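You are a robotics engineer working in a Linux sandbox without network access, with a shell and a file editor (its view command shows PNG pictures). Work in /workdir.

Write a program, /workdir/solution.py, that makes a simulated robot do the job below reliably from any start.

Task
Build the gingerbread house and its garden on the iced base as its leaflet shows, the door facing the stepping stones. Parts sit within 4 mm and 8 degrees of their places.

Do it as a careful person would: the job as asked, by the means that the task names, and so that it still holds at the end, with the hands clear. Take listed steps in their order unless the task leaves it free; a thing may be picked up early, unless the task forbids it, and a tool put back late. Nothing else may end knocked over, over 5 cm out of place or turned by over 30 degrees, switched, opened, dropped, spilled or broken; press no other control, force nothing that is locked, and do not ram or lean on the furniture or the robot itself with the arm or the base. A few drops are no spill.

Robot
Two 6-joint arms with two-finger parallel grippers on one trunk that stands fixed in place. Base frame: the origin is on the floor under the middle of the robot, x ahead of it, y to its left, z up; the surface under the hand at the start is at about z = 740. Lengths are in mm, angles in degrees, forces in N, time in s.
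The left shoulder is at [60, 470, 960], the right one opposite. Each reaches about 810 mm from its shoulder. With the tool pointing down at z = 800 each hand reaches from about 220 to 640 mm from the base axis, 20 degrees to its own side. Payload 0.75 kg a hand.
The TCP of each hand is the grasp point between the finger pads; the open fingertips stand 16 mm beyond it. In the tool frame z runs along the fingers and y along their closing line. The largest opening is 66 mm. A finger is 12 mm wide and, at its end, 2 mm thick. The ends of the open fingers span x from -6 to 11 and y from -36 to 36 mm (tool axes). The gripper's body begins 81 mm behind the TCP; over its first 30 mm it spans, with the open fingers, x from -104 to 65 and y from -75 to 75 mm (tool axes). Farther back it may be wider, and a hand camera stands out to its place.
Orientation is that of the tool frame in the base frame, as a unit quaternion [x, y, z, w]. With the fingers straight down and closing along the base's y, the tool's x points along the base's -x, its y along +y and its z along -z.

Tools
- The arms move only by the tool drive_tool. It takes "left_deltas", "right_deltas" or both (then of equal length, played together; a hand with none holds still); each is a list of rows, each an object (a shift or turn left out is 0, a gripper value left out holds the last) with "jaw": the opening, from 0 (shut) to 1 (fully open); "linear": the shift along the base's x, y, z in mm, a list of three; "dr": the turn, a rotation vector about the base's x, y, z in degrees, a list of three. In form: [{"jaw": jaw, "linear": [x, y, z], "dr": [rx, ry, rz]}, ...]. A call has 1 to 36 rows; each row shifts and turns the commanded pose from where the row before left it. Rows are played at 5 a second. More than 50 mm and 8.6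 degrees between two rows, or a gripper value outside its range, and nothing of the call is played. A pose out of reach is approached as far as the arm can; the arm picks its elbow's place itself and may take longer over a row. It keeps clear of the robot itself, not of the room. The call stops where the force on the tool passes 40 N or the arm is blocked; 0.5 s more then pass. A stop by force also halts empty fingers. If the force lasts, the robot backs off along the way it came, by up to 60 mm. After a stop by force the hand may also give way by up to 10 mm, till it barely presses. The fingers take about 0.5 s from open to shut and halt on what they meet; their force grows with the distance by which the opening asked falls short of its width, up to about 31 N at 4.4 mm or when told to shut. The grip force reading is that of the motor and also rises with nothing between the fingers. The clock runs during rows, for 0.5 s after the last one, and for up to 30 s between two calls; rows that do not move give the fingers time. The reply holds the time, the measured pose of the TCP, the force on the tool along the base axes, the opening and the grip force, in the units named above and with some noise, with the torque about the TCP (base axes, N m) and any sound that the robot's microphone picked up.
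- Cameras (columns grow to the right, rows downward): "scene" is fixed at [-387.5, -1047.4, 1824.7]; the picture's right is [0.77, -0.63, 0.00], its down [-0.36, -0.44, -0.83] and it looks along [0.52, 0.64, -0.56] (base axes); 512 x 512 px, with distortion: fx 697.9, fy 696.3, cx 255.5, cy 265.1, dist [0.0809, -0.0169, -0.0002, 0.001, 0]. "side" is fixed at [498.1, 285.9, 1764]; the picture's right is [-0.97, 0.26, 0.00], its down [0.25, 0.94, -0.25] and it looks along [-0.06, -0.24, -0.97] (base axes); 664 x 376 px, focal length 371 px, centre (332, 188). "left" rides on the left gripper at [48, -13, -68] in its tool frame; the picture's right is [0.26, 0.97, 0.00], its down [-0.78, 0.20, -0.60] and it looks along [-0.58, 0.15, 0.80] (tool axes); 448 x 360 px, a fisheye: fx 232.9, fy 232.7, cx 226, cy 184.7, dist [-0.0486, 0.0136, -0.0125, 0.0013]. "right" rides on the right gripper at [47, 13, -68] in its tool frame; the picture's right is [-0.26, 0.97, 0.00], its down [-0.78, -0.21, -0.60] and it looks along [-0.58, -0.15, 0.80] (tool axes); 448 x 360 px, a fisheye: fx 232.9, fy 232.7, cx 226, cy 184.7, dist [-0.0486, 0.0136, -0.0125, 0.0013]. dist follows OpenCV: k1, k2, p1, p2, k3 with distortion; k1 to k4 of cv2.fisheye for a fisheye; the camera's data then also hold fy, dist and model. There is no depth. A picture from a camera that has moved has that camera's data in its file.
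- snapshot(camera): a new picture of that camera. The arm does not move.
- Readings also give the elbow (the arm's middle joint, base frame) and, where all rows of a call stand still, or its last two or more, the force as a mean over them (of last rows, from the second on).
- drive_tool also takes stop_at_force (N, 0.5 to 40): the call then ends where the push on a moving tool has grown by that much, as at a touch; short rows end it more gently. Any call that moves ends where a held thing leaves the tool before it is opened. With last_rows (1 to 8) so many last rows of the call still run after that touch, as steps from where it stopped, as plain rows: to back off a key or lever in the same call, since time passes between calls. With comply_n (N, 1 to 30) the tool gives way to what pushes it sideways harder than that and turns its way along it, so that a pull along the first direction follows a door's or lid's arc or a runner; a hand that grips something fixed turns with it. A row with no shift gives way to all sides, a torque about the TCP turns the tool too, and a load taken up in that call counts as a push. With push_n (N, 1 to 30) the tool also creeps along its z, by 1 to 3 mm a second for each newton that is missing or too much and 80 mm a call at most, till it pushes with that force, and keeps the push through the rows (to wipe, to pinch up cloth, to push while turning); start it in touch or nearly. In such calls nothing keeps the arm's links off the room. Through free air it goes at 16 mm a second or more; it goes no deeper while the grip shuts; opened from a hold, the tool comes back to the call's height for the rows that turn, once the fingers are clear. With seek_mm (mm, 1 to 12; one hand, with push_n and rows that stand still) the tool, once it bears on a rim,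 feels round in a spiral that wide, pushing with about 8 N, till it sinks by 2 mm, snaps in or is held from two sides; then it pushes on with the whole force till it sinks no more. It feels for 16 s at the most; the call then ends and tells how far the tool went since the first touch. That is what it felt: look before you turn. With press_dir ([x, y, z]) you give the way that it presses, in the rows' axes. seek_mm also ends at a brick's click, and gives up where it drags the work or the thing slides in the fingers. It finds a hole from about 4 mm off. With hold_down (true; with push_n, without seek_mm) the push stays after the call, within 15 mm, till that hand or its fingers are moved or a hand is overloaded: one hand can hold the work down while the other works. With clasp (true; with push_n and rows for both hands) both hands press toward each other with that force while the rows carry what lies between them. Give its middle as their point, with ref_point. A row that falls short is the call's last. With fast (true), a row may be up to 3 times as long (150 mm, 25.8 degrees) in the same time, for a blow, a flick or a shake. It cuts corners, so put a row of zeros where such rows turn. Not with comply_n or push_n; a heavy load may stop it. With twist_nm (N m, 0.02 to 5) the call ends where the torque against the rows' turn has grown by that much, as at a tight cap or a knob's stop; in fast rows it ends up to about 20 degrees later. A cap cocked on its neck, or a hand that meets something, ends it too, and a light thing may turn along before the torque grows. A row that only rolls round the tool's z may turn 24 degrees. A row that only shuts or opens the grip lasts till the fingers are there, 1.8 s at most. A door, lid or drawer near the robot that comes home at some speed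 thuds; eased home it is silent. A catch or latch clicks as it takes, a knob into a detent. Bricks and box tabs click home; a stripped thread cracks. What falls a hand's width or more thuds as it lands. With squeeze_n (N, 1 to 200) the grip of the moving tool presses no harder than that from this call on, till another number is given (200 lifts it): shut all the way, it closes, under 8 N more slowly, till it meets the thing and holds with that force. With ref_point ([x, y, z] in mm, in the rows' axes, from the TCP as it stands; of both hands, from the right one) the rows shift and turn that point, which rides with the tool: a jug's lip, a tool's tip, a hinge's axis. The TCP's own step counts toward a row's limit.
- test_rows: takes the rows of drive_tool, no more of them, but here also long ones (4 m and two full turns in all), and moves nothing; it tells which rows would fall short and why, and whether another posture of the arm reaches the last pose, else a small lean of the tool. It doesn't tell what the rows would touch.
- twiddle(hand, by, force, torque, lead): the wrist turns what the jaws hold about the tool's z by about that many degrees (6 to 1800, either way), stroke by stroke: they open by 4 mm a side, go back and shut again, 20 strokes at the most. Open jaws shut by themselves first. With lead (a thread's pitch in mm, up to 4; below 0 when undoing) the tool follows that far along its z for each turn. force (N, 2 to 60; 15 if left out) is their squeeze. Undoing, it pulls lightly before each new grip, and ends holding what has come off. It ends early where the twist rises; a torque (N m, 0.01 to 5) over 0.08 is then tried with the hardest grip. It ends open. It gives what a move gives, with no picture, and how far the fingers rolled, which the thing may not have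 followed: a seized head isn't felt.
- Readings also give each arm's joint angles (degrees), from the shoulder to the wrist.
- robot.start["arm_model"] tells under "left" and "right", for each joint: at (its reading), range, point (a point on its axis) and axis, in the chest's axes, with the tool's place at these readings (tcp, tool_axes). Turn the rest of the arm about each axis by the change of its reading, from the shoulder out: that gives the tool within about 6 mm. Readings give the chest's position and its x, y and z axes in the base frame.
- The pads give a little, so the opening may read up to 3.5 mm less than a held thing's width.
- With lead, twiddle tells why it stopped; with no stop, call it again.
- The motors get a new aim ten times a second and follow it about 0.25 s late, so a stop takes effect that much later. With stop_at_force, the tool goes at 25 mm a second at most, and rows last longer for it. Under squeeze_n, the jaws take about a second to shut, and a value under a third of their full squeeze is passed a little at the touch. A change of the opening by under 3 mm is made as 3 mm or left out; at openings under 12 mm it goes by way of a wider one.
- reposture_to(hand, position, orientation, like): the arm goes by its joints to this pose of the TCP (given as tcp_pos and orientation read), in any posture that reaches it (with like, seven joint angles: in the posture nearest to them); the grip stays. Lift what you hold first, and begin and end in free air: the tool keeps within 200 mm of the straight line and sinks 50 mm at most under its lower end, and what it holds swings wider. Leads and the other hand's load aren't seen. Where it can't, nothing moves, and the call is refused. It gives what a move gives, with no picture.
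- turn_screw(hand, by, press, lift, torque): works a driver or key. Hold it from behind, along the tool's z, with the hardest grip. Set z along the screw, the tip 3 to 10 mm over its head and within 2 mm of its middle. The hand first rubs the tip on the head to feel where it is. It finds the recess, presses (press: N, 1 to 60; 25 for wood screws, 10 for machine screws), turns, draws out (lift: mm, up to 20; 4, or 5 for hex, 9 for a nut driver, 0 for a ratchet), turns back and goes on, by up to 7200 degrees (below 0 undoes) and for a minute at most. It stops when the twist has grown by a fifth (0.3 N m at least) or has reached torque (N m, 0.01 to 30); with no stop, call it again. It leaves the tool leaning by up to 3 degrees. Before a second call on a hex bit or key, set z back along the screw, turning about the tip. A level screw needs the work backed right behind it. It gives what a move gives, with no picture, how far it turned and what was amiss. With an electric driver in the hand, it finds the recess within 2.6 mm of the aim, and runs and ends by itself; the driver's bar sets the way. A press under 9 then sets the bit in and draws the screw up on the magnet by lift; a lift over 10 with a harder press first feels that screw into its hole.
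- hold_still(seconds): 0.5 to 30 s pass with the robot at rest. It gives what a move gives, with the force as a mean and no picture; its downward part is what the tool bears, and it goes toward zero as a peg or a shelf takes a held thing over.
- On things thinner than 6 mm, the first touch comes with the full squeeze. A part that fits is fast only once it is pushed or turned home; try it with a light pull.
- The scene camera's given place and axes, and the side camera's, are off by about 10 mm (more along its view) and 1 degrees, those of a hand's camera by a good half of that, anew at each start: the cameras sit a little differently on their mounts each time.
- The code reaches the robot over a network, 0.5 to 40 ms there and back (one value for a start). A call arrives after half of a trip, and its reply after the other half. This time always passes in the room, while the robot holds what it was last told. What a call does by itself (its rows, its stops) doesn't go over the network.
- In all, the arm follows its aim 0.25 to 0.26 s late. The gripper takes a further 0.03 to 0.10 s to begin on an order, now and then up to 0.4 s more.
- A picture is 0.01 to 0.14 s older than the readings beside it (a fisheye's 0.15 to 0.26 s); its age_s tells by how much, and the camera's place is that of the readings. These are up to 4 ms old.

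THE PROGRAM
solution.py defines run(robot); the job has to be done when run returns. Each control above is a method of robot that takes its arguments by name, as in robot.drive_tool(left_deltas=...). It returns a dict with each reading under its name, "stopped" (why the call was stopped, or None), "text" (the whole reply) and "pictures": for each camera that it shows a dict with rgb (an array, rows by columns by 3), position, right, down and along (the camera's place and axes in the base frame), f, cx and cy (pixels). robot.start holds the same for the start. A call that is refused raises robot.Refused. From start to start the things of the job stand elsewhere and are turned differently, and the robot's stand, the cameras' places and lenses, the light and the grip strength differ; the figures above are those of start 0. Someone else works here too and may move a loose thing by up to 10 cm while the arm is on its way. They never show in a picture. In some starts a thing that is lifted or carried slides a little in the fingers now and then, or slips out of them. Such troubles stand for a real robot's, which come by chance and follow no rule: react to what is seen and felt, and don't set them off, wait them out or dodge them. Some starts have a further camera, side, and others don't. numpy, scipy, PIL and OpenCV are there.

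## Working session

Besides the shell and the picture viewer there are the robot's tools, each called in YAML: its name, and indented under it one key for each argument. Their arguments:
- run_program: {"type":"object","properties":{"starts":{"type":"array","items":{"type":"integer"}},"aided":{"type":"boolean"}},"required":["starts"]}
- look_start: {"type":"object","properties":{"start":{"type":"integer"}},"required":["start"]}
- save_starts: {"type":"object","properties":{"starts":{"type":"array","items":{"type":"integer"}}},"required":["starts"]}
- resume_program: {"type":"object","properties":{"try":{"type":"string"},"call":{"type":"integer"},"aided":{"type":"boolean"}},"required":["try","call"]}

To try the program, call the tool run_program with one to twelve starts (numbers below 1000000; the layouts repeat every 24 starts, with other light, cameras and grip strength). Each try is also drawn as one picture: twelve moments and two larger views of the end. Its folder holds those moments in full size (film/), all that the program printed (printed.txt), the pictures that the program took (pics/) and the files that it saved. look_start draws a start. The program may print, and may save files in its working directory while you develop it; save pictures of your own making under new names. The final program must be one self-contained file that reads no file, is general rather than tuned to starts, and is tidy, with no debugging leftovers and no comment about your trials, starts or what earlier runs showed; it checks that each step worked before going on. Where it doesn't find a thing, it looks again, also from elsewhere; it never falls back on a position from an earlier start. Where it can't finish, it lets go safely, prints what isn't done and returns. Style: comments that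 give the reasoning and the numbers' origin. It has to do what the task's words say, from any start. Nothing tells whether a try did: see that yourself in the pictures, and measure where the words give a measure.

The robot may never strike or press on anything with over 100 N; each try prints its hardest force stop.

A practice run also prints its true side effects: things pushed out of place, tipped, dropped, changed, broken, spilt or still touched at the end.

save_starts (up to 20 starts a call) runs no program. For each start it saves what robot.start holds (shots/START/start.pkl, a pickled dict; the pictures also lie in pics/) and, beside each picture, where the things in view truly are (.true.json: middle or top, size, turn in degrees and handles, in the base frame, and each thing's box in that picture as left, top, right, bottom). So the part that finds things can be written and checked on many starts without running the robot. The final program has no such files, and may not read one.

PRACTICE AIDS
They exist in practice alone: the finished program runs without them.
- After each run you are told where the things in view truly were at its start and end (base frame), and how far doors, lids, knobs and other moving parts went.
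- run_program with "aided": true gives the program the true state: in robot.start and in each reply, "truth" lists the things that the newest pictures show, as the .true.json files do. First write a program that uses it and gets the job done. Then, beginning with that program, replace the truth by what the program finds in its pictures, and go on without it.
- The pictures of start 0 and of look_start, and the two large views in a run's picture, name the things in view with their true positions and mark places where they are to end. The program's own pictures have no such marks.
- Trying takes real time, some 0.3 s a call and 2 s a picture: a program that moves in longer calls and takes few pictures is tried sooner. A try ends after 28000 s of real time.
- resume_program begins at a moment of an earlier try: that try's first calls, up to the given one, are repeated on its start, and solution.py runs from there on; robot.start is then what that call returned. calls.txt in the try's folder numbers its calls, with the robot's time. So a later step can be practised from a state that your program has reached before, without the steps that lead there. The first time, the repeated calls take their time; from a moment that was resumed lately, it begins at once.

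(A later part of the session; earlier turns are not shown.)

```bash
cd /workdir; cat src/d_edges.py src/e_vision.py
```

```text
# ---------------------------------------------------------------------------------------------
# The edges by which each kind shows in a picture
# ---------------------------------------------------------------------------------------------
# An edge sample is a row of ten numbers: a point, two unit vectors and a flag. On a solid the
# vectors are the normals of the faces that meet there, and the sample shows where the camera sees
# just one of them. With the flag set it is painted on a face: the vectors are that face's normal
# and the way out of the coloured patch.

def samples(points, first, second, painted=False):
    points, first, second = (a.reshape(-1, 3) for a in np.broadcast_arrays(points, first, second))
    return np.c_[points, first, second, np.full(len(points), float(painted))]


def solid_edges(solid, step=3.5):
    if solid.thick:
        loop = np.vstack([solid.outline, solid.outline[:1]])
        points, normals = (np.insert(a, 1, 0, axis=1) for a in along(loop, step))
        corners, sides = np.insert(solid.outline, 1, 0, axis=1), along(loop, 1e6)[1]
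        sides = np.insert(sides, 1, 0, axis=1)
        return np.vstack([row for side in (Y, -Y) for row in (
            samples(points + side * solid.thick / 2, normals, side),
            samples(corners + side * solid.thick / 5, sides, np.roll(sides, 1, axis=0)))])

    def spun(flat_points, offset=0.0):
        return apply(turn(2, span(0, 345, 15) + offset), np.insert(flat_points, 1, 0, axis=1))

    points, normals = along(solid.half, step)
    sides = np.vstack([[0, -1], along(solid.half, 1e6)[1], [0, 1]])
    rims = solid.half[:, 0] > 2
    return np.vstack([samples(spun(points), spun(normals, -7.5), spun(normals, 7.5)),
                      samples(*(spun(a[rims]) for a in (solid.half, sides[:-1], sides[1:])))])


def opening_edges(corners, height, step):
    """The rim of a slot, hole or stone in a level face whose colour lies outside it."""
    points, normals = along(np.vstack([corners, corners[:1]]), step)
    return samples(np.insert(points, 2, height, axis=1), Z, -np.insert(normals, 2, 0, axis=1), True)


def slot_edges(x, y, length, width, height):
    corners = np.array([(1, -1), (1, 1), (-1, 1), (-1, -1)]) * [length / 2, width / 2] + [x, y]
    return opening_edges(corners, height, 4.0 if max(length, width) < 60 else 7.0)


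def hole_edges(x, y, radius, height):
    corners = apply(turn(2, span(0, 324, 36)), X * radius / np.cos(np.radians(18)))[:, :2]
    return opening_edges(corners + [x, y], height, 1e6)


def top_edges(solid, step):
    edges = solid_edges(solid, step)
    return edges[edges[:, 2] > solid.half[:, 1].max() - 0.1]


def scallop_edges():
    """A roof's icing: four rows of six arcs, 2.2 mm wide, that bulge toward the eave."""
    row, arc, phase = grid((-28.5, -12, 4.5, 21), span(-47, 47, 18.8), (-0.3, -0.1, 0.1, 0.3))
    points = np.c_[row + 10.5 * np.cos(np.pi * phase), arc + 18.8 * phase, 0 * row + 6.8]
    out = unit(np.c_[0 * row + 18.8, 10.5 * np.pi * np.sin(np.pi * phase), 0 * row])
    return np.vstack([samples(points + 1.1 * side * out, Z, side * out, True) for side in (1, -1)])


def lollipop_edges():
    edges = solid_edges(SOLIDS['lollipop'][0])
    on_ball = edges[:, 2] > 1 - BALL_RADIUS
    return {'orange': edges[on_ball], 'sugar': edges[~on_ball]}


def dot_edges(height):
    """The round sweet on both faces of a gable, which tells the two gables apart."""
    out = apply(turn(1, span(0, 345, 15)), X)
    return np.vstack([samples(5.3 * out + height * Z + 4.2 * side, side, out, True)
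                      for side in (Y, -Y)])


def leaflet_edges():
    """The card's foot and the lower half of its two sides."""
    face, slant = unit(np.array([-270.0, 0, 125])), unit(np.array([125.0, 0, 270]))
    sides = [samples(span(5, 150, 10)[:, None] * slant - 125 * X + 210 * out, face, out, True)
             for out in (Y, -Y)]
    return np.vstack([samples(span(-200, 200, 20)[:, None] * Y - 125 * X + Z, face, -slant, True),
                      *sides])


RACK_TOP, RACK_SLOTS = 16.0, span(-123, 123, 41)
BAND = 112 / 11   # the candy stick's eleven bands are red and white by turns
EDGES = {kind: {colour: solid_edges(SOLIDS[kind][0], step)} for kind, colour, step in (
    ('wall', 'ginger', 5), ('window gable', 'ginger', 5),
    ('footed tree', 'green', 3.5), ('pointed tree', 'green', 3.5), ('fence', 'cocoa', 3.5),
    ('stem', 'cream', 2.5), ('cap', 'red', 2.5))}
EDGES['door gable'] = {'ginger': np.array([edge for edge in EDGES['window gable']['ginger']
                                           if norm(edge[:3]) > 14]), 'red': dot_edges(59)}
EDGES['window gable']['green'] = dot_edges(62)
EDGES['leaflet'] = {'sugar': leaflet_edges()}
EDGES['lollipop'] = lollipop_edges()
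EDGES['roof'] = {'ginger': solid_edges(SOLIDS['roof'][0], 7), 'sugar': scallop_edges()}
EDGES['candy stick'] = {'red': np.vstack([
    solid_edges(Solid([(4.5, z - BAND / 2), (4.5, z + BAND / 2)]))
    for z in BAND * span(-5, 5, 2)])}
EDGES['base'] = {'white': np.vstack([top_edges(SOLIDS['base'][1], 12)]
                                    + [slot_edges(*slot, BASE_TOP) for slot in SLOTS]
                                    + [hole_edges(*hole, BASE_TOP) for hole in HOLES + STONES])}
EDGES['rack'] = {'wood': np.vstack([top_edges(SOLIDS['rack'][0], 14)] + [
    slot_edges(x, 0, 8.2, 186, RACK_TOP) for x in RACK_SLOTS])}
EDGES['block'] = {'wood': solid_edges(SOLIDS['block'][0], 7)}


# ---------------------------------------------------------------------------------------------
# Pictures
# ---------------------------------------------------------------------------------------------

# A colour is a list of limits (a, b, l, c): each asks that a ln(R/G) + b ln(G/B) + l ln(G/level)
# + c be positive, and is met in full at 0.5. `level` is the green of the table in that picture.
COLOURS = {
    'white': [(0, -1.3, 1.3, 0.2)],
    'sugar': [(-3, -3, 1, 1.0)],
    'wood': [(-3, -3, 0.6, 1.7), (0, 6, 0, -0.6), (5, 0, 0, 0.3), (0, 0, 1.5, 1.5)],
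    'ginger': [(9, -5, 0, -1.1), (7, 0, 0, -1.8), (-2, 2, 0, 1.0)],
    'green': [(-4, 1, 0, -0.7)],
    'cocoa': [(7, -4.5, -1, -0.75), (0, 0, -2, -0.3), (6, 0, 0, -0.5)],
    'orange': [(4, 2.5, 1.2, -2.9), (-2, 3, 0, 0.3)],
    'red': [(3, -3, 0, -0.75)],
    'cream': [(-5, -2, 0.3, 1.25), (0, 10, 0, -0.35), (8, 0, 0, 0.8), (0, 0, 2, 1.6)],
}


class View:
    """One picture of a hand camera, with the camera's pose (x right, y down, z along)."""
    FIELD = 57.0   # degrees off the axis at which the fisheye's round picture ends

    def __init__(self, picture, pose, hands):
        self.rgb, self.pose, self.hands = np.float32(picture['rgb']), pose, hands
        self.focal = np.array([picture['f'], picture['fy']])
        self.middle = np.array([picture['cx'], picture['cy']])
        self.lens = [*picture['dist'][3::-1], 1.0]
        self.balance = np.ones(3, np.float32)
        self.maps = {}

    @property
    def eye(self):
        return self.pose[:3, 3]

    def project(self, points):
        local = (points - self.eye) @ self.pose[:3, :3]
        sideways = norm(local[..., :2]) + 1e-9
        angle = np.minimum(np.arctan2(sideways, local[..., 2]), 1.3)
        scale = angle * np.polyval(self.lens, angle ** 2) / sideways
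        return local[..., :2] * scale[..., None] * self.focal + self.middle

    def frames(self, points):
        """Which points fall within the picture, a few pixels from its border."""
        pixels = self.project(points)
        return ((angle_between(points - self.eye, self.pose[:3, 2]) < self.FIELD)
                & (pixels > 4).all(-1) & (pixels < np.array(self.rgb.shape[1::-1]) - 5).all(-1))

    def shows(self, points, things=()):
        return self.frames(points) & in_sight(self.eye, points, self.hands, things)

    def tints(self):
        """ln(R/G), ln(G/B) and ln(G/level) for each pixel; the 6 keeps dark grain quiet."""
        logs = np.log(cv2.GaussianBlur(self.rgb, (0, 0), 0.6) * self.balance + 6)
        red, green, blue = np.moveaxis(logs, -1, 0)
        wooden = (green - blue > 0.25) & (red - green > 0.15) & (red - green < 0.5)
        level = np.percentile(green[wooden], 60) if wooden.mean() > 0.01 else np.log(110)
        return np.dstack([red - green, green - blue, green - level])

    def likeness(self, colour):
        """How much each pixel looks like that colour, from 0 to 1."""
        if 'tints' not in self.maps:
            self.maps['tints'] = self.tints()
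        if colour not in self.maps:
            limits = np.float32(COLOURS[colour])
            worst = (self.maps['tints'] @ limits[:, :3].T + limits[:, 3]).min(-1)
            self.maps[colour] = np.clip(worst + 0.5, 0, 1)
        return self.maps[colour]

    def slope(self, colour, blur):
        """The gradient of the blurred likeness, scaled to 1 across a clean edge."""
        smooth = cv2.GaussianBlur(self.likeness(colour), (0, 0), blur)
        return cv2.merge([cv2.Sobel(smooth, -1, k, 1 - k, ksize=1, scale=1.25 * np.hypot(blur, 1))
                          for k in (1, 0)])


def in_sight(eye, points, balls, things):
    """Which points the eye sees past the balls (the arms) and the things."""
    reach = norm(eye - points)
    way = (eye - points) / reach[:, None]
    centres = balls[:, :3] - eye
    depth = np.clip(-way @ centres.T, 0, reach[:, None])
    miss = (centres ** 2).sum(1) + depth * (depth + 2 * way @ centres.T)
    free = (miss > (balls[:, 3] + 1) ** 2).all(1)
    steps = np.r_[span(1.5, 30, 1.5), span(34, 150, 4)]   # finer than the thinnest plate
    for thing in things:
        nearest = np.clip(((thing.centre - points) * way).sum(1), 0, reach)[:, None] * way + points
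        rays = np.flatnonzero(free & (norm(nearest - thing.centre) < norm(thing.size)))
        if len(rays):
            marched = points[rays, None] + way[rays, None] * steps[:, None]
            free[rays] = (thing.distance(marched, 0.5) > -0.3).all(1)
    return free


def sample(image, pixels):
    pixels = np.float32(pixels)
    return cv2.remap(image, pixels[..., 0], pixels[..., 1], cv2.INTER_LINEAR,
                     borderMode=cv2.BORDER_REPLICATE)


def showing(edges, eye):
    """The edge samples that face an eye: their points, the ways out across them, their courses."""
    points, first, second, painted = edges[:, :3], edges[:, 3:6], edges[:, 6:9], edges[:, 9] > 0
    sight = unit(eye - points)
    a, b = (first * sight).sum(1, keepdims=True), (second * sight).sum(1, keepdims=True)
    out = unit(np.sign(a) * (a * second - b * first))
    keep = np.where(painted, a[:, 0] > 0.3, (a * b)[:, 0] < 0)
    return points[keep], out[keep], unit(np.cross(out, sight))[keep]


class Trace:
    """Where one colour's edges of a thing should lie in one view, and how they move with it."""

    def __init__(self, view, colour, thing, pivot, others):
        self.view, self.colour = view, colour
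        eye = apply(inverse(thing.pose), view.eye)
        points, out, course = showing(EDGES[thing.kind][colour], eye)
        points = apply(thing.pose, points)
        out, course = out @ thing.pose[:3, :3].T, course @ thing.pose[:3, :3].T
        seen = view.shows(points + 0.8 * out, [thing, *others])
        points, out, course = points[seen], out[seen], course[seen]
        self.points, self.pixels = points, view.project(points)
        self.course = unit(view.project(points + 0.1 * course) - self.pixels)
        self.out = self.course[:, ::-1] * [1, -1]
        self.out *= np.sign(((view.project(points + 0.1 * out) - self.pixels) * self.out).sum(1)
                            )[:, None]
        axes = pivot[:3, :3].T[:, None]
        levers = np.radians(np.cross(axes, points - pivot[:3, 3]))
        moves = np.concatenate([axes + 0 * points, levers])
        self.motion = (view.project(points + 0.1 * moves) - self.pixels) / 0.1   # (6, n, 2)

    def agreement(self, steps, slope):
        """For each small step of the thing, the colour's summed fall across the edges."""
        pixels = self.pixels + np.tensordot(steps, self.motion, 1)
        return -(sample(slope, pixels) * np.float32(self.out)).sum((1, 2))

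    def offsets(self, reach):
        """Pixels outward to the likeliest edge on each sample's normal, and how sure each is."""
        ticks = span(-reach - 2, reach + 2, 0.5)
        line = self.pixels[:, None] + ticks[:, None] * self.out[:, None]
        rgb = sum(sample(self.view.rgb, line + k * self.course[:, None]) for k in (-1, 0, 1)) / 3
        like = sample(self.view.likeness(self.colour), line)
        contrast = norm(rgb[:, 3:] - rgb[:, :-3])   # over 1.5 px, about the lens's blur
        contrast = (contrast[:, 1:] + contrast[:, :-1])[:, 2:-2] / 2
        inner, outer = like[:, :-8] / 2 + like[:, 1:-7] / 2, like[:, 8:] / 2 + like[:, 7:-1] / 2
        # The colour should end here; a mere change of shade within it counts for less.
        fitting = np.clip(0.25 * inner + 1.5 * (inner - outer), 0, 1)
        best = np.clip((np.sqrt(contrast) * fitting).argmax(1), 1, contrast.shape[1] - 2)
        rows = np.arange(len(best))
        for _ in range(2):   # the colours choose the edge, the contrast's peak places it
            best = np.clip(best - 1 + np.argmax([contrast[rows, best + k] for k in (-1, 0, 1)], 0),
                           1, contrast.shape[1] - 2)
        before, peak, after = (contrast[rows, best + k] for k in (-1, 0, 1))
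        fraction = 0.5 * (before - after) / np.minimum(before - 2 * peak + after, -1e-6)
        sure = fitting[rows, best] * np.clip(peak / 20 - 0.25, 0, 1) * (np.abs(fraction) <= 0.5)
        return ticks[4:-4][best] + 0.5 * np.clip(fraction, -0.5, 0.5), sure


class Fit:
    """A thing's pose, fitted to pictures from a guess.

    `spread` tells how far off the guess may be, as six deviations along and about the axes of
    `pivot`. The result has `pose`, `count` (edge samples in sight), `match` (the share of them
    that lie on a fitting edge) and `information` (what the pictures tell of the six values).
    """

    def __init__(self, kind, guess, views, spread, others=(), pivot=None):
        self.thing, self.guess, self.views, self.others = Thing(kind, guess), guess, views, others
        self.pivot = guess if pivot is None else pivot
        self.spread, self.step = np.array(spread, float), np.zeros(6)
        self.count, self.match, self.information = 0, 0.0, np.zeros((6, 6))
        self.search()
        for reach in (3.0, 2.0, 1.5):
            self.refine(reach)
        self.thing.pose = self.pose

    @property
    def pose(self):
        return self.pivot @ nudge(self.step) @ inverse(self.pivot) @ self.guess

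    @property
    def doubt(self):
        return np.sqrt(np.diag(np.linalg.inv(self.information + np.diag(self.spread ** -2))))

    def traces(self):
        self.thing.pose = self.pose
        pivot = self.pivot @ shift(*self.step[:3])
        traces = [Trace(view, colour, self.thing, pivot, self.others)
                  for view in self.views for colour in EDGES[self.thing.kind]]
        return [trace for trace in traces if len(trace.pixels)]

    def search(self):
        """Try many steps, then ever closer ones around the best, on ever sharper pictures."""
        random = np.random.default_rng(0)
        for blur, shares in ((3.0, (1.0, 0.45, 0.25)), (1.2, (0.2, 0.1, 0.05))):
            traces, best = self.traces(), np.zeros((1, 6))
            count = sum(len(trace.pixels) for trace in traces)
            if not count:
                return
            slopes = [trace.view.slope(trace.colour, blur) for trace in traces]
            for share in shares:
                size = 1200 if share == 1 else 300
                steps = np.vstack([best, best[random.integers(len(best), size=size)]
                                   + random.normal(size=(size, 6)) * self.spread * share])
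                score = sum(t.agreement(steps, slope) for t, slope in zip(traces, slopes)) / count
                score -= 0.003 * (((self.step + steps) / self.spread) ** 2).sum(1)
                best = steps[np.argsort(-score)[:12]]
            self.step = self.step + best[0]

    def refine(self, reach):
        traces = self.traces()
        self.count, self.match = sum(len(trace.pixels) for trace in traces), 0.0
        if self.count < 8:
            return
        offsets, sure = np.hstack([trace.offsets(reach) for trace in traces])
        rates = np.hstack([(trace.motion * trace.out).sum(-1) for trace in traces]).T
        prior, change = np.diag(self.spread ** -2), np.zeros(6)
        for _ in range(6):
            # Errors of neighbouring samples go together, so each counts as if good to 0.6 px.
            weights = sure / (1 + ((offsets - rates @ change) / (0.35 * reach)) ** 2) / 0.6 ** 2
            self.information = rates.T @ (rates * weights[:, None])
            change = np.linalg.solve(self.information + prior,
                                     rates.T @ (weights * offsets) - prior @ self.step)
        self.step = self.step + change
        self.match = np.mean(np.minimum(2 * sure, 1) * (np.abs(offsets - rates @ change) < 1.0))


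def mosaic(views, colours, ground, others=()):
    """The likeness to each colour at a level grid of points, from the views that show it best."""
    coarse = ground[::4, ::4]
    total, maps = 1e-12, np.zeros((len(colours), *ground.shape[:2]), np.float32)
    for view in views:
        # Near and steep views show the most, and smear upright things the least.
        weight = ((view.eye[2] - coarse[..., 2]) * 250 / norm(coarse - view.eye) ** 2) ** 8
        weight *= view.shows(coarse.reshape(-1, 3), others).reshape(weight.shape)
        weight, pixels = (cv2.warpAffine(np.float32(a), np.eye(2, 3) * 4, ground.shape[1::-1],
                                         borderMode=cv2.BORDER_REPLICATE)
                          for a in (weight, view.project(coarse)))
        total = total + weight
        maps += weight * [sample(view.likeness(colour), pixels) for colour in colours]
    return maps / total


def sweep(kind, rest, views, others=(), count=3, allowed=None):
    """Likely poses, best first, for a thing that lies as in pose `rest`, anywhere on the table.

    The views are laid onto the level of its edges and matched with those edges at every yaw.
    `allowed` tells for a grid of points where the thing's middle may be.
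    """
    thing = Thing(kind, rest)
    size, rest = norm(thing.size), moved(rest, thing.centre * [-1, -1, 0])
    cell = 3.0 if size > 90 else 2.0 if size > 60 else 1.6
    marks, is_round = {}, SOLIDS[kind][0].thick is None and abs(rest[2, 2]) > 0.99
    for colour, edges in EDGES[kind].items():
        if is_round:   # of its rims only the widest stands out from above
            edges = edges[norm(edges[:, :2]) > 0.8 * thing.size[0]]
        points, out, _ = showing(edges, apply(inverse(rest), rest[:3, 3] + [30, 20, 3000]))
        if len(points):
            marks[colour] = apply(rest, points), out @ rest[:3, :3].T
    level = np.median(np.vstack([points for points, _ in marks.values()])[:, 2])
    ground = np.stack(np.broadcast_arrays(span(150, 850, cell), span(-560, 540, cell)[:, None],
                                          level), -1)
    maps = [cv2.GaussianBlur(image, (0, 0), 0.8) for image in mosaic(views, marks, ground, others)]
    half = int(size / cell) + 6
    best, best_yaw = np.zeros(ground.shape[:2], np.float32), np.zeros(ground.shape[:2])
    for yaw in [0] if is_round else np.linspace(0, 360, int(2.6 * size / cell), endpoint=False):
        score = 0.0
        for image, (points, out) in zip(maps, marks.values()):
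            stencil = np.zeros((2 * half + 1,) * 2, np.float32)
            for cells, weight in ((-1, 1.0), (1, -0.5), (3, -0.5)):
                spots = np.int32(np.round(apply(turn(2, yaw), points / cell + cells * out))) + half
                np.add.at(stencil, (spots[:, 1], spots[:, 0]), weight / len(spots) / len(marks))
            score = score + cv2.filter2D(image, -1, stencil)
        best_yaw[score > best], best = yaw, np.maximum(best, score)
    if allowed:
        best *= allowed(ground)
    poses = []
    while len(poses) < count and best.max() > 0.04:
        row, column = np.unravel_index(best.argmax(), best.shape)
        poses.append(flat(*ground[row, column, :2], best_yaw[row, column], 0) @ rest)
        cv2.circle(best, (int(column), int(row)), int(min(size / 2, 30) / cell) + 2, 0, -1)
    return poses


def agreements(kind, poses, views, blur):
    """For poses that are turned much alike: how many edge samples the views bear out."""
    scores, middle = np.zeros(len(poses)), poses[len(poses) // 2]
    for view in views:
        for colour, edges in EDGES[kind].items():
            points, out, _ = showing(edges, apply(inverse(middle), view.eye))
            spots = apply(poses, points)
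            seen = view.frames(spots)
            if seen.any():
                pixels = view.project(spots)
                out = unit(view.project(apply(poses, points + 0.1 * out)) - pixels)
                scores -= (seen * (sample(view.slope(colour, blur), pixels) * out).sum(-1)).sum(1)
    return scores
```

```bash
cd /workdir; cat src/f_arm.py src/g_bench.py src/h_calibrate.py
```

```text
# ---------------------------------------------------------------------------------------------
# One arm
# ---------------------------------------------------------------------------------------------

OPEN = 66.0   # the largest opening


class Arm(Chain):
    """Drives the true tool pose: the joint readings plus `zero`, which calibration finds."""
    # Measured against the readings: a joint sticks till its order leads it by STICK degrees, and
    # gives way by one degree under STIFF N mm.
    STICK = np.array([0.1, 0.55, 0.3, 0.15, 0.18, 0.1])
    STIFF = np.array([750.0, 4600.0, 4000.0, 175.0, 650.0, 180.0])

    def __init__(self, robot, name):
        super().__init__(name)
        self.robot, self.name = robot, name
        self.zero, self.trim = np.zeros(6), np.zeros(6)
        self.load, self.hold = None, None   # the thing in the hand, and its pose in the tool frame
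        self.read(robot.start)
        picture = robot.start['pictures'][name]
        camera = shift(*picture['position'])
        camera[:3, :3] = Rotation.from_matrix(
            np.transpose([picture[axis] for axis in ('right', 'down', 'along')])).as_matrix()
        self.mount = self.given_mount = inverse(self.pose) @ camera
        self.home = shift(300, -300 * self.sign, 1000) @ aim(35 * self.sign)
        self.order, self.adrift = self.pose, True

    def read(self, reply):
        """The joint angles come rounded to 0.1 degrees; the tool's reading sharpens them."""
        q = np.delete(reply[f'{self.name}_joint angles'], 2)
        tool = shift(*reply[f'{self.name}_tcp_pos'])
        tool[:3, :3] = Rotation.from_quat(reply[f'{self.name}_orientation']).as_matrix()
        self.reading = q + np.linalg.lstsq(
            np.vstack([np.eye(6), self.jacobian(q)]),
            np.r_[np.zeros(6), difference(self.forward(q), tool)], rcond=None)[0]
        self.gap = reply[f'{self.name}_finger_gap']
        if self.load:
            self.load.pose = self.pose @ self.hold

    @property
    def q(self):
        return self.reading + self.zero

    @property
    def pose(self):
        return self.forward(self.q)

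    def balls(self, q=None, gap=None, loaded=True):
        """The hand, the forearm and the load as balls in the room, for one or many postures."""
        frames = self.links(self.q if q is None else q)
        hand = hand_balls(self.gap if gap is None else gap)
        if self.load and loaded:
            hand = np.vstack([hand, carried(self.hold, PART_BALLS[self.load.kind])])
        return np.concatenate([carried(frames[-1], hand), carried(frames[2], FOREARM_BALLS)], -2)

    def take_up(self):
        """After a stop the commanded pose is unknown; an absolute move on the spot settles it."""
        try:
            self.read(self.robot.reposture_to(
                hand=self.name, position=self.order[:3, 3].tolist(),
                orientation=Rotation.from_matrix(self.order[:3, :3]).as_quat().tolist(),
                like=np.insert(self.reading, 2, 0).tolist()))
            self.adrift = False
        except self.robot.Refused:
            pass   # too near the other hand: the feedback bridges the offset till next time

    def play(self, orders, gap=None, **options):
        """Send poses (as the robot reads them) as rows."""
        rows = []
        for order in orders:
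            step, self.order = difference(self.order, order), order
            count = int(max(norm(step[:3]) / 49, norm(step[3:]) / 8.5)) + 1
            row = {'linear': (step[:3] / count).tolist(), 'dr': (step[3:] / count).tolist()}
            rows += [row if gap is None else {**row, 'jaw': min(gap / OPEN, 1.0)}] * count
        for first in range(0, len(rows), 36):
            reply = self.robot.drive_tool(**{f'{self.name}_deltas': rows[first:first + 36]},
                                          **options)
            self.read(reply)
            if reply['stopped']:
                self.order, self.adrift = self.forward(self.reading), True
                raise Trouble(f'the {self.name} arm was stopped: {reply["stopped"]}')

    def order_for(self, q, lead=0.0):
        """The order that holds the joints at q, where shoulder and elbow sag under the arm."""
        frames = self.links(q)
        levers = [norm(frames[-1][..., :2, 3] + 3 * frames[4][..., :2, 3]
                       - 4 * frames[k][..., :2, 3]) / 4 for k in (1, 2)]
        sag = np.multiply.outer(levers[0], [0, -0.002, 0, 0, 0, 0])
        sag += np.multiply.outer(levers[1], [0, 0, -0.0014, 0, 0, 0])
        return self.forward(q - self.zero + sag + self.trim + lead)

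    def follow(self, path, gap=None):
        """Go through joint postures, one a row, leading each joint by its friction."""
        steps = np.diff(np.vstack([self.q, path]), axis=0)
        orders = list(self.order_for(path, self.STICK * np.tanh(steps / 0.08)))
        # The last row takes the lead off again, or the joints would creep on.
        self.play(orders + [orders[-1], self.order_for(path[-1])], gap)

    def straight(self, pose, pace):
        """Postures along the straight line to a pose, `pace` mm a row and slower at its end."""
        step = difference(self.pose, pose)
        rows = max(norm(step[:3]) / pace, norm(step[3:]) / min(pace, 7.0))
        return self.solve(np.array([moved(self.pose, step * share) for share in eased(rows)]))

    def glide(self, pose, pace=10.0, gap=None):
        self.follow(self.straight(pose, pace), gap)

    def settle(self, pose, within=1.2):
        """Feed the remaining error back, a few times at most."""
        goal = self.solve(pose)
        for _ in range(4):
            error = difference(self.pose, pose)
            if norm(error[:3]) < within and norm(error[3:]) < 0.7 * within:
                return
            self.trim += 0.45 * np.clip(goal - self.q, -1, 1)
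            self.follow(goal[None])

    def grip(self, gap, squeeze=200):
        self.play([self.order] * 3, gap, squeeze_n=squeeze)


def eased(rows):
    """Shares of a way that takes `rows` rows at full speed, with a soft start and a softer end."""
    speeds = np.r_[0.4, 0.75, np.ones(int(max(np.ceil(rows - 2.4), 0))), 0.7, 0.4, 0.15]
    speeds = speeds if rows > 1.2 else np.array([0.5, 0.5, 0.2])
    return np.cumsum(speeds) / speeds.sum()


# ---------------------------------------------------------------------------------------------
# The bench: what stands where, and how the arms get about without touching it
# ---------------------------------------------------------------------------------------------

def ball_gaps(a, b):
    """The least gap between each cloud of balls in a and the one cloud b."""
    squares = (a[..., None, :3] ** 2).sum(-1) + (b[:, :3] ** 2).sum(-1) - 2 * a[..., :3] @ b[:, :3].T
    return (np.sqrt(np.maximum(squares, 0)) - a[..., 3:] - b[:, 3]).min((-1, -2))


def from_side(way, weight=0.06):
    """A wish for Bench.look: to be seen from that direction."""
    return lambda ways, _: weight * angle_between(ways, way)


class Bench:
    ROOMY = 22.0   # the gap kept on free moves: the arm strays up to 10 mm from its path

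    def __init__(self, robot):
        self.robot = robot
        self.arms = [Arm(robot, name) for name in ('left', 'right')]
        self.things = []
        self.base = self.rack = None
        # Till the table is surveyed: keep over the tallest part, and short of a leaning leaflet.
        self.floor, self.far_end, self.left_end = TABLE + 115, 650.0, np.inf
        self.balance = {arm: np.ones(3, np.float32) for arm in self.arms}

    def other(self, arm):
        return self.arms[arm is self.arms[0]]

    def standing(self, *but):
        """The things that are in no hand."""
        loads = [arm.load for arm in self.arms]
        return [thing for thing in self.things if thing not in but and thing not in loads]

    def clearance(self, balls, things):
        """The least gap between each cloud of balls and the room with these things in it."""
        points, radii = balls[..., :3], balls[..., 3]
        x, y, z = np.moveaxis(points, -1, 0)
        gaps = np.minimum(z - self.floor, np.maximum(x - 170, z - 835))   # the robot's platform
        gaps = np.minimum(gaps, np.hypot(x - 20, y) - 60)                 # and its post
        gaps = np.minimum(gaps, 0.9 * (self.far_end - x) + 0.42 * (z - TABLE))
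        # To the left of the rack stands someone else's work, up to 80 mm high.
        beside = np.maximum(self.left_end - y, 310 - x)
        gaps = np.minimum(gaps, np.maximum(beside, z - TABLE - 80))
        gaps = (gaps - radii).min(-1)
        low, high = points.reshape(-1, 3).min(0) - 70, points.reshape(-1, 3).max(0) + 70
        for thing in things:
            if norm(thing.centre - np.clip(thing.centre, low, high)) < norm(thing.size):
                gaps = np.minimum(gaps, (thing.distance(points) - radii).min(-1))
        return gaps

    def room_for(self, arm, q, gap=None, mind_other=True):
        """The gap that an arm would have in each posture, from the room and the other arm."""
        balls = arm.balls(q, gap)
        gaps = self.clearance(balls, self.standing())
        return np.minimum(gaps, ball_gaps(balls, self.other(arm).balls())) if mind_other else gaps

    def way(self, arm, goal, gap):
        """Joint postures, one a row, that lead to the goal pose clear of everything, or None."""
        start, end = arm.q, arm.solve(goal)
        width = max(arm.gap, gap or 0)
        tight = np.minimum(self.room_for(arm, np.array([start, end]), width), self.ROOMY) - 2

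        def lifted(pose, height):
            """Higher, and drawn in toward the shoulder as far as reach demands."""
            inward = unit((arm.shoulder - pose[:3, 3]) * [1, 1, 0])
            tries = np.array([moved(pose, height * Z + d * inward) for d in (0, 15, 30, 60, 100)])
            return np.clip(arm.solve(tries[np.argmax(arm.slack(tries) > -3)]),
                           JOINT_LOW, JOINT_HIGH)

        def detours():
            for first, last in ((0, 0), (50, 0), (0, 50), (50, 50), (110, 50), (50, 110),
                                (110, 110)):
                yield [lifted(p, h) for p, h in ((arm.pose, first), (goal, last)) if h]
            random = np.random.default_rng(0)
            for spread in np.linspace(0, 1, 24):
                ends = [lifted(p @ shift(z=-random.uniform(0, 60) * spread), random.uniform(20, 90))
                        for p in (arm.pose, goal)]
                middle = (ends[0] + ends[1]) / 2 + random.normal(size=6) * 25 * spread
                middle[:3] = (arm.solve(arm.home)[:3] + middle[:3]) / 2
                yield [ends[0], np.clip(middle, JOINT_LOW, JOINT_HIGH), ends[1]]

        for corners in detours():
            corners = np.array([start, *corners, end])
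            fine = np.vstack([np.linspace(a, b, int(np.abs(b - a).max() / 2) + 2)[:-1]
                              for a, b in zip(corners[:-1], corners[1:])] + [end])
            poses = arm.forward(fine)
            shifts = norm(np.diff(poses[:, :3, 3], axis=0))
            turns = np.degrees(norm(np.diff(poses[:, :3, :3], axis=0).reshape(-1, 9)) / np.sqrt(2))
            gone = np.r_[0, np.cumsum(np.maximum(shifts, 2 * turns))]
            needed = np.minimum(self.ROOMY, np.minimum(tight[0] + 0.15 * gone,
                                                       tight[1] + 0.15 * (gone[-1] - gone)))
            if all((self.room_for(arm, fine[k::5], width) >= needed[k::5]).all()
                   for k in (0, 2, 4) if k < len(fine)):
                rows = np.max([shifts / 44, turns / 7.6, np.abs(np.diff(fine, axis=0)).max(1) / 10],
                              axis=0)
                rows = np.r_[0, np.cumsum(rows + 1e-6)]
                at = eased(rows[-1]) * rows[-1]
                return np.transpose([np.interp(at, rows, joint) for joint in fine.T])
        return None

    def travel(self, arm, goal, gap=None, shoo=True):
        """A free move. The other arm goes home first if it is in the way and may be shooed."""
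        other = self.other(arm)
        if arm.adrift and self.room_for(arm, arm.q) > self.ROOMY:
            arm.take_up()
        crowded = shoo and ball_gaps(arm.balls(arm.solve(goal), gap), other.balls()) < self.ROOMY
        path = None if crowded else self.way(arm, goal, gap)
        if path is None and shoo:
            self.travel(other, other.home, shoo=False)
            path = self.way(arm, goal, gap)
        if path is None:
            raise Trouble(f'no free way for the {arm.name} arm')
        arm.trim *= 0.6   # what was learnt at one spot holds only in part at the next
        arm.follow(path, gap)

    def snap(self, arm):
        """A picture from where the arm stands. The still row first brings fresh readings."""
        arm.play([arm.order])
        picture = self.robot.snapshot(camera=arm.name)['pictures'][arm.name]
        hands = np.vstack([arm.balls(loaded=False)[:2 * len(FINGER)],
                           self.other(arm).balls(loaded=False)])
        view = View(picture, arm.pose @ arm.mount, hands)
        view.balance = self.balance[arm]
        return view

    def look(self, spots, arms=None, distances=(170, 220, 280), wish=from_side(Z), but=(), shoo=True):
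        """A picture of these points, from the best place that one of the empty hands can reach.

        `wish` adds a cost, in seconds of travel, for each way to the eye and its posture.
        """
        spots = np.reshape(spots, (-1, 3))
        distance, slope, bearing, roll = grid(distances, (5, 20, 35, 50, 65, 80), span(0, 330, 30),
                                              span(0, 330, 30))
        # The fingers fill the picture's lower half, so the middle goes 16 degrees above its axis.
        cameras = (shift(*spots.mean(0)) @ turn(2, bearing) @ turn(1, slope) @ shift(z=distance)
                   @ turn(0, 180) @ turn(2, roll) @ turn(0, -16))
        offers = []
        for arm in arms or [arm for arm in self.arms if not arm.load]:
            poses = cameras @ inverse(arm.mount)
            index = np.flatnonzero(arm.slack(poses) > 0)
            q = arm.solve(poses[index])
            costs = np.abs(q - arm.q).max(1) / 45 + (distance[index] - distances[0]) / 25
            costs += wish(unit(cameras[index, :3, 3] - spots.mean(0)), q)
            offers += [(cost, arm, i, poses[i]) for cost, i in zip(costs, index)]
        offers.sort(key=lambda offer: offer[0])
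        things, sight, good = [t for t in self.things if t not in but], {}, []
        for cost, arm, i, pose in offers:
            if len(good) > 2 and cost > good[2][0]:
                break
            q, blockers = arm.solve(pose), self.other(arm).balls(loaded=False)
            if (arm, i // 12) not in sight:
                sight[arm, i // 12] = in_sight(cameras[i, :3, 3], spots, blockers, things).mean()
            if sight[arm, i // 12] > 0.15 and self.room_for(arm, q, OPEN, not shoo) > self.ROOMY:
                crowded = ball_gaps(arm.balls(q, OPEN), blockers) < self.ROOMY
                good.append((cost + 8 * (1 - sight[arm, i // 12]) + 3 * crowded, arm, pose))
                good.sort(key=lambda offer: offer[0])
        for _, arm, pose in good[:4]:
            if not shoo and self.way(arm, pose, OPEN) is None:
                continue
            self.travel(arm, pose, OPEN, shoo)
            return self.snap(arm)
        raise Trouble('no place to look from')


# ---------------------------------------------------------------------------------------------
# Calibration on the iced base
# ---------------------------------------------------------------------------------------------

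class Calibration:
    """Finds each arm's joint offsets and camera mount from many views of the base.

    The task gives the tool as 2 to 6 degrees off its readings and a hand camera as some
    millimetres and half a degree off its mount; DOUBT shares that out over the twelve unknowns.
    """
    DOUBT = np.array([1.2, 0.5, 0.5, 2.5, 1.5, 2.5, 4.0, 4.0, 8.0, 0.6, 0.6, 0.6])
    SCATTER = np.array([0.3, 0.3, 0.3, 0.06, 0.06, 0.06])   # of a pose, due to the readings

    def __init__(self, arms):
        self.arms, self.sightings, self.values = arms, [], np.zeros(25)
        self.moves = [0]   # the sightings before which the base has been moved

    def add(self, arm, view, fit):
        """Take in one fit of the base, update the arms and return the base's pose."""
        weights = np.linalg.cholesky(np.linalg.inv(
            np.linalg.inv(fit.information + 1e-3 * np.eye(6)) + np.diag(self.SCATTER ** 2))).T
        self.sightings.append((self.arms.index(arm), arm.reading, weights, fit.pose,
                               inverse(fit.pose) @ view.pose))
        worst, result = self.solve(self.moves)
        if worst > 6:   # someone has moved the base: find out when
            splits = [self.moves + [k] for k in range(self.moves[-1] + 1, len(self.sightings))]
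            for moves in splits:
                trial = self.solve(moves)[1]
                if trial.cost < result.cost - 15:
                    result, self.moves = trial, moves
        self.values = result.x[:25]
        for each, values in zip(self.arms, self.values[:24].reshape(2, 12)):
            each.zero, each.mount = values[:6], each.given_mount @ nudge(values[6:])
        return flat(*result.x[-3:], TABLE + self.values[24])

    def base_moved(self):
        self.moves = sorted({*self.moves, len(self.sightings)})

    def solve(self, moves):
        side, readings, weights, rough, seen = (np.array(a) for a in zip(*self.sightings))
        stay = np.searchsorted(moves, np.arange(len(side)), 'right') - 1

        def errors(values):
            cameras = np.zeros((len(side), 4, 4))
            for k, (arm, own) in enumerate(zip(self.arms, values[:24].reshape(2, 12))):
                cameras[side == k] = (arm.forward(readings[side == k] + own[:6])
                                      @ arm.given_mount @ nudge(own[6:]))
            places = flat(*values[25:].reshape(-1, 3)[stay].T, TABLE + values[24])
            off = seen @ inverse(cameras) @ places
            turns = np.degrees(off[:, [2, 0, 1], [1, 2, 0]] - off[:, [1, 2, 0], [2, 0, 1]]) / 2
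            misfit = np.einsum('nij,nj->ni', weights, np.c_[off[:, :3, 3], turns])
            return np.r_[values[:25] / np.r_[self.DOUBT, self.DOUBT, 1.0], misfit.ravel()]

        first = np.c_[rough[moves, :2, 3], yaw_of(rough[moves])]
        result = least_squares(errors, np.r_[self.values, first.ravel()], method='lm')
        return np.abs(result.fun).max(), result
```

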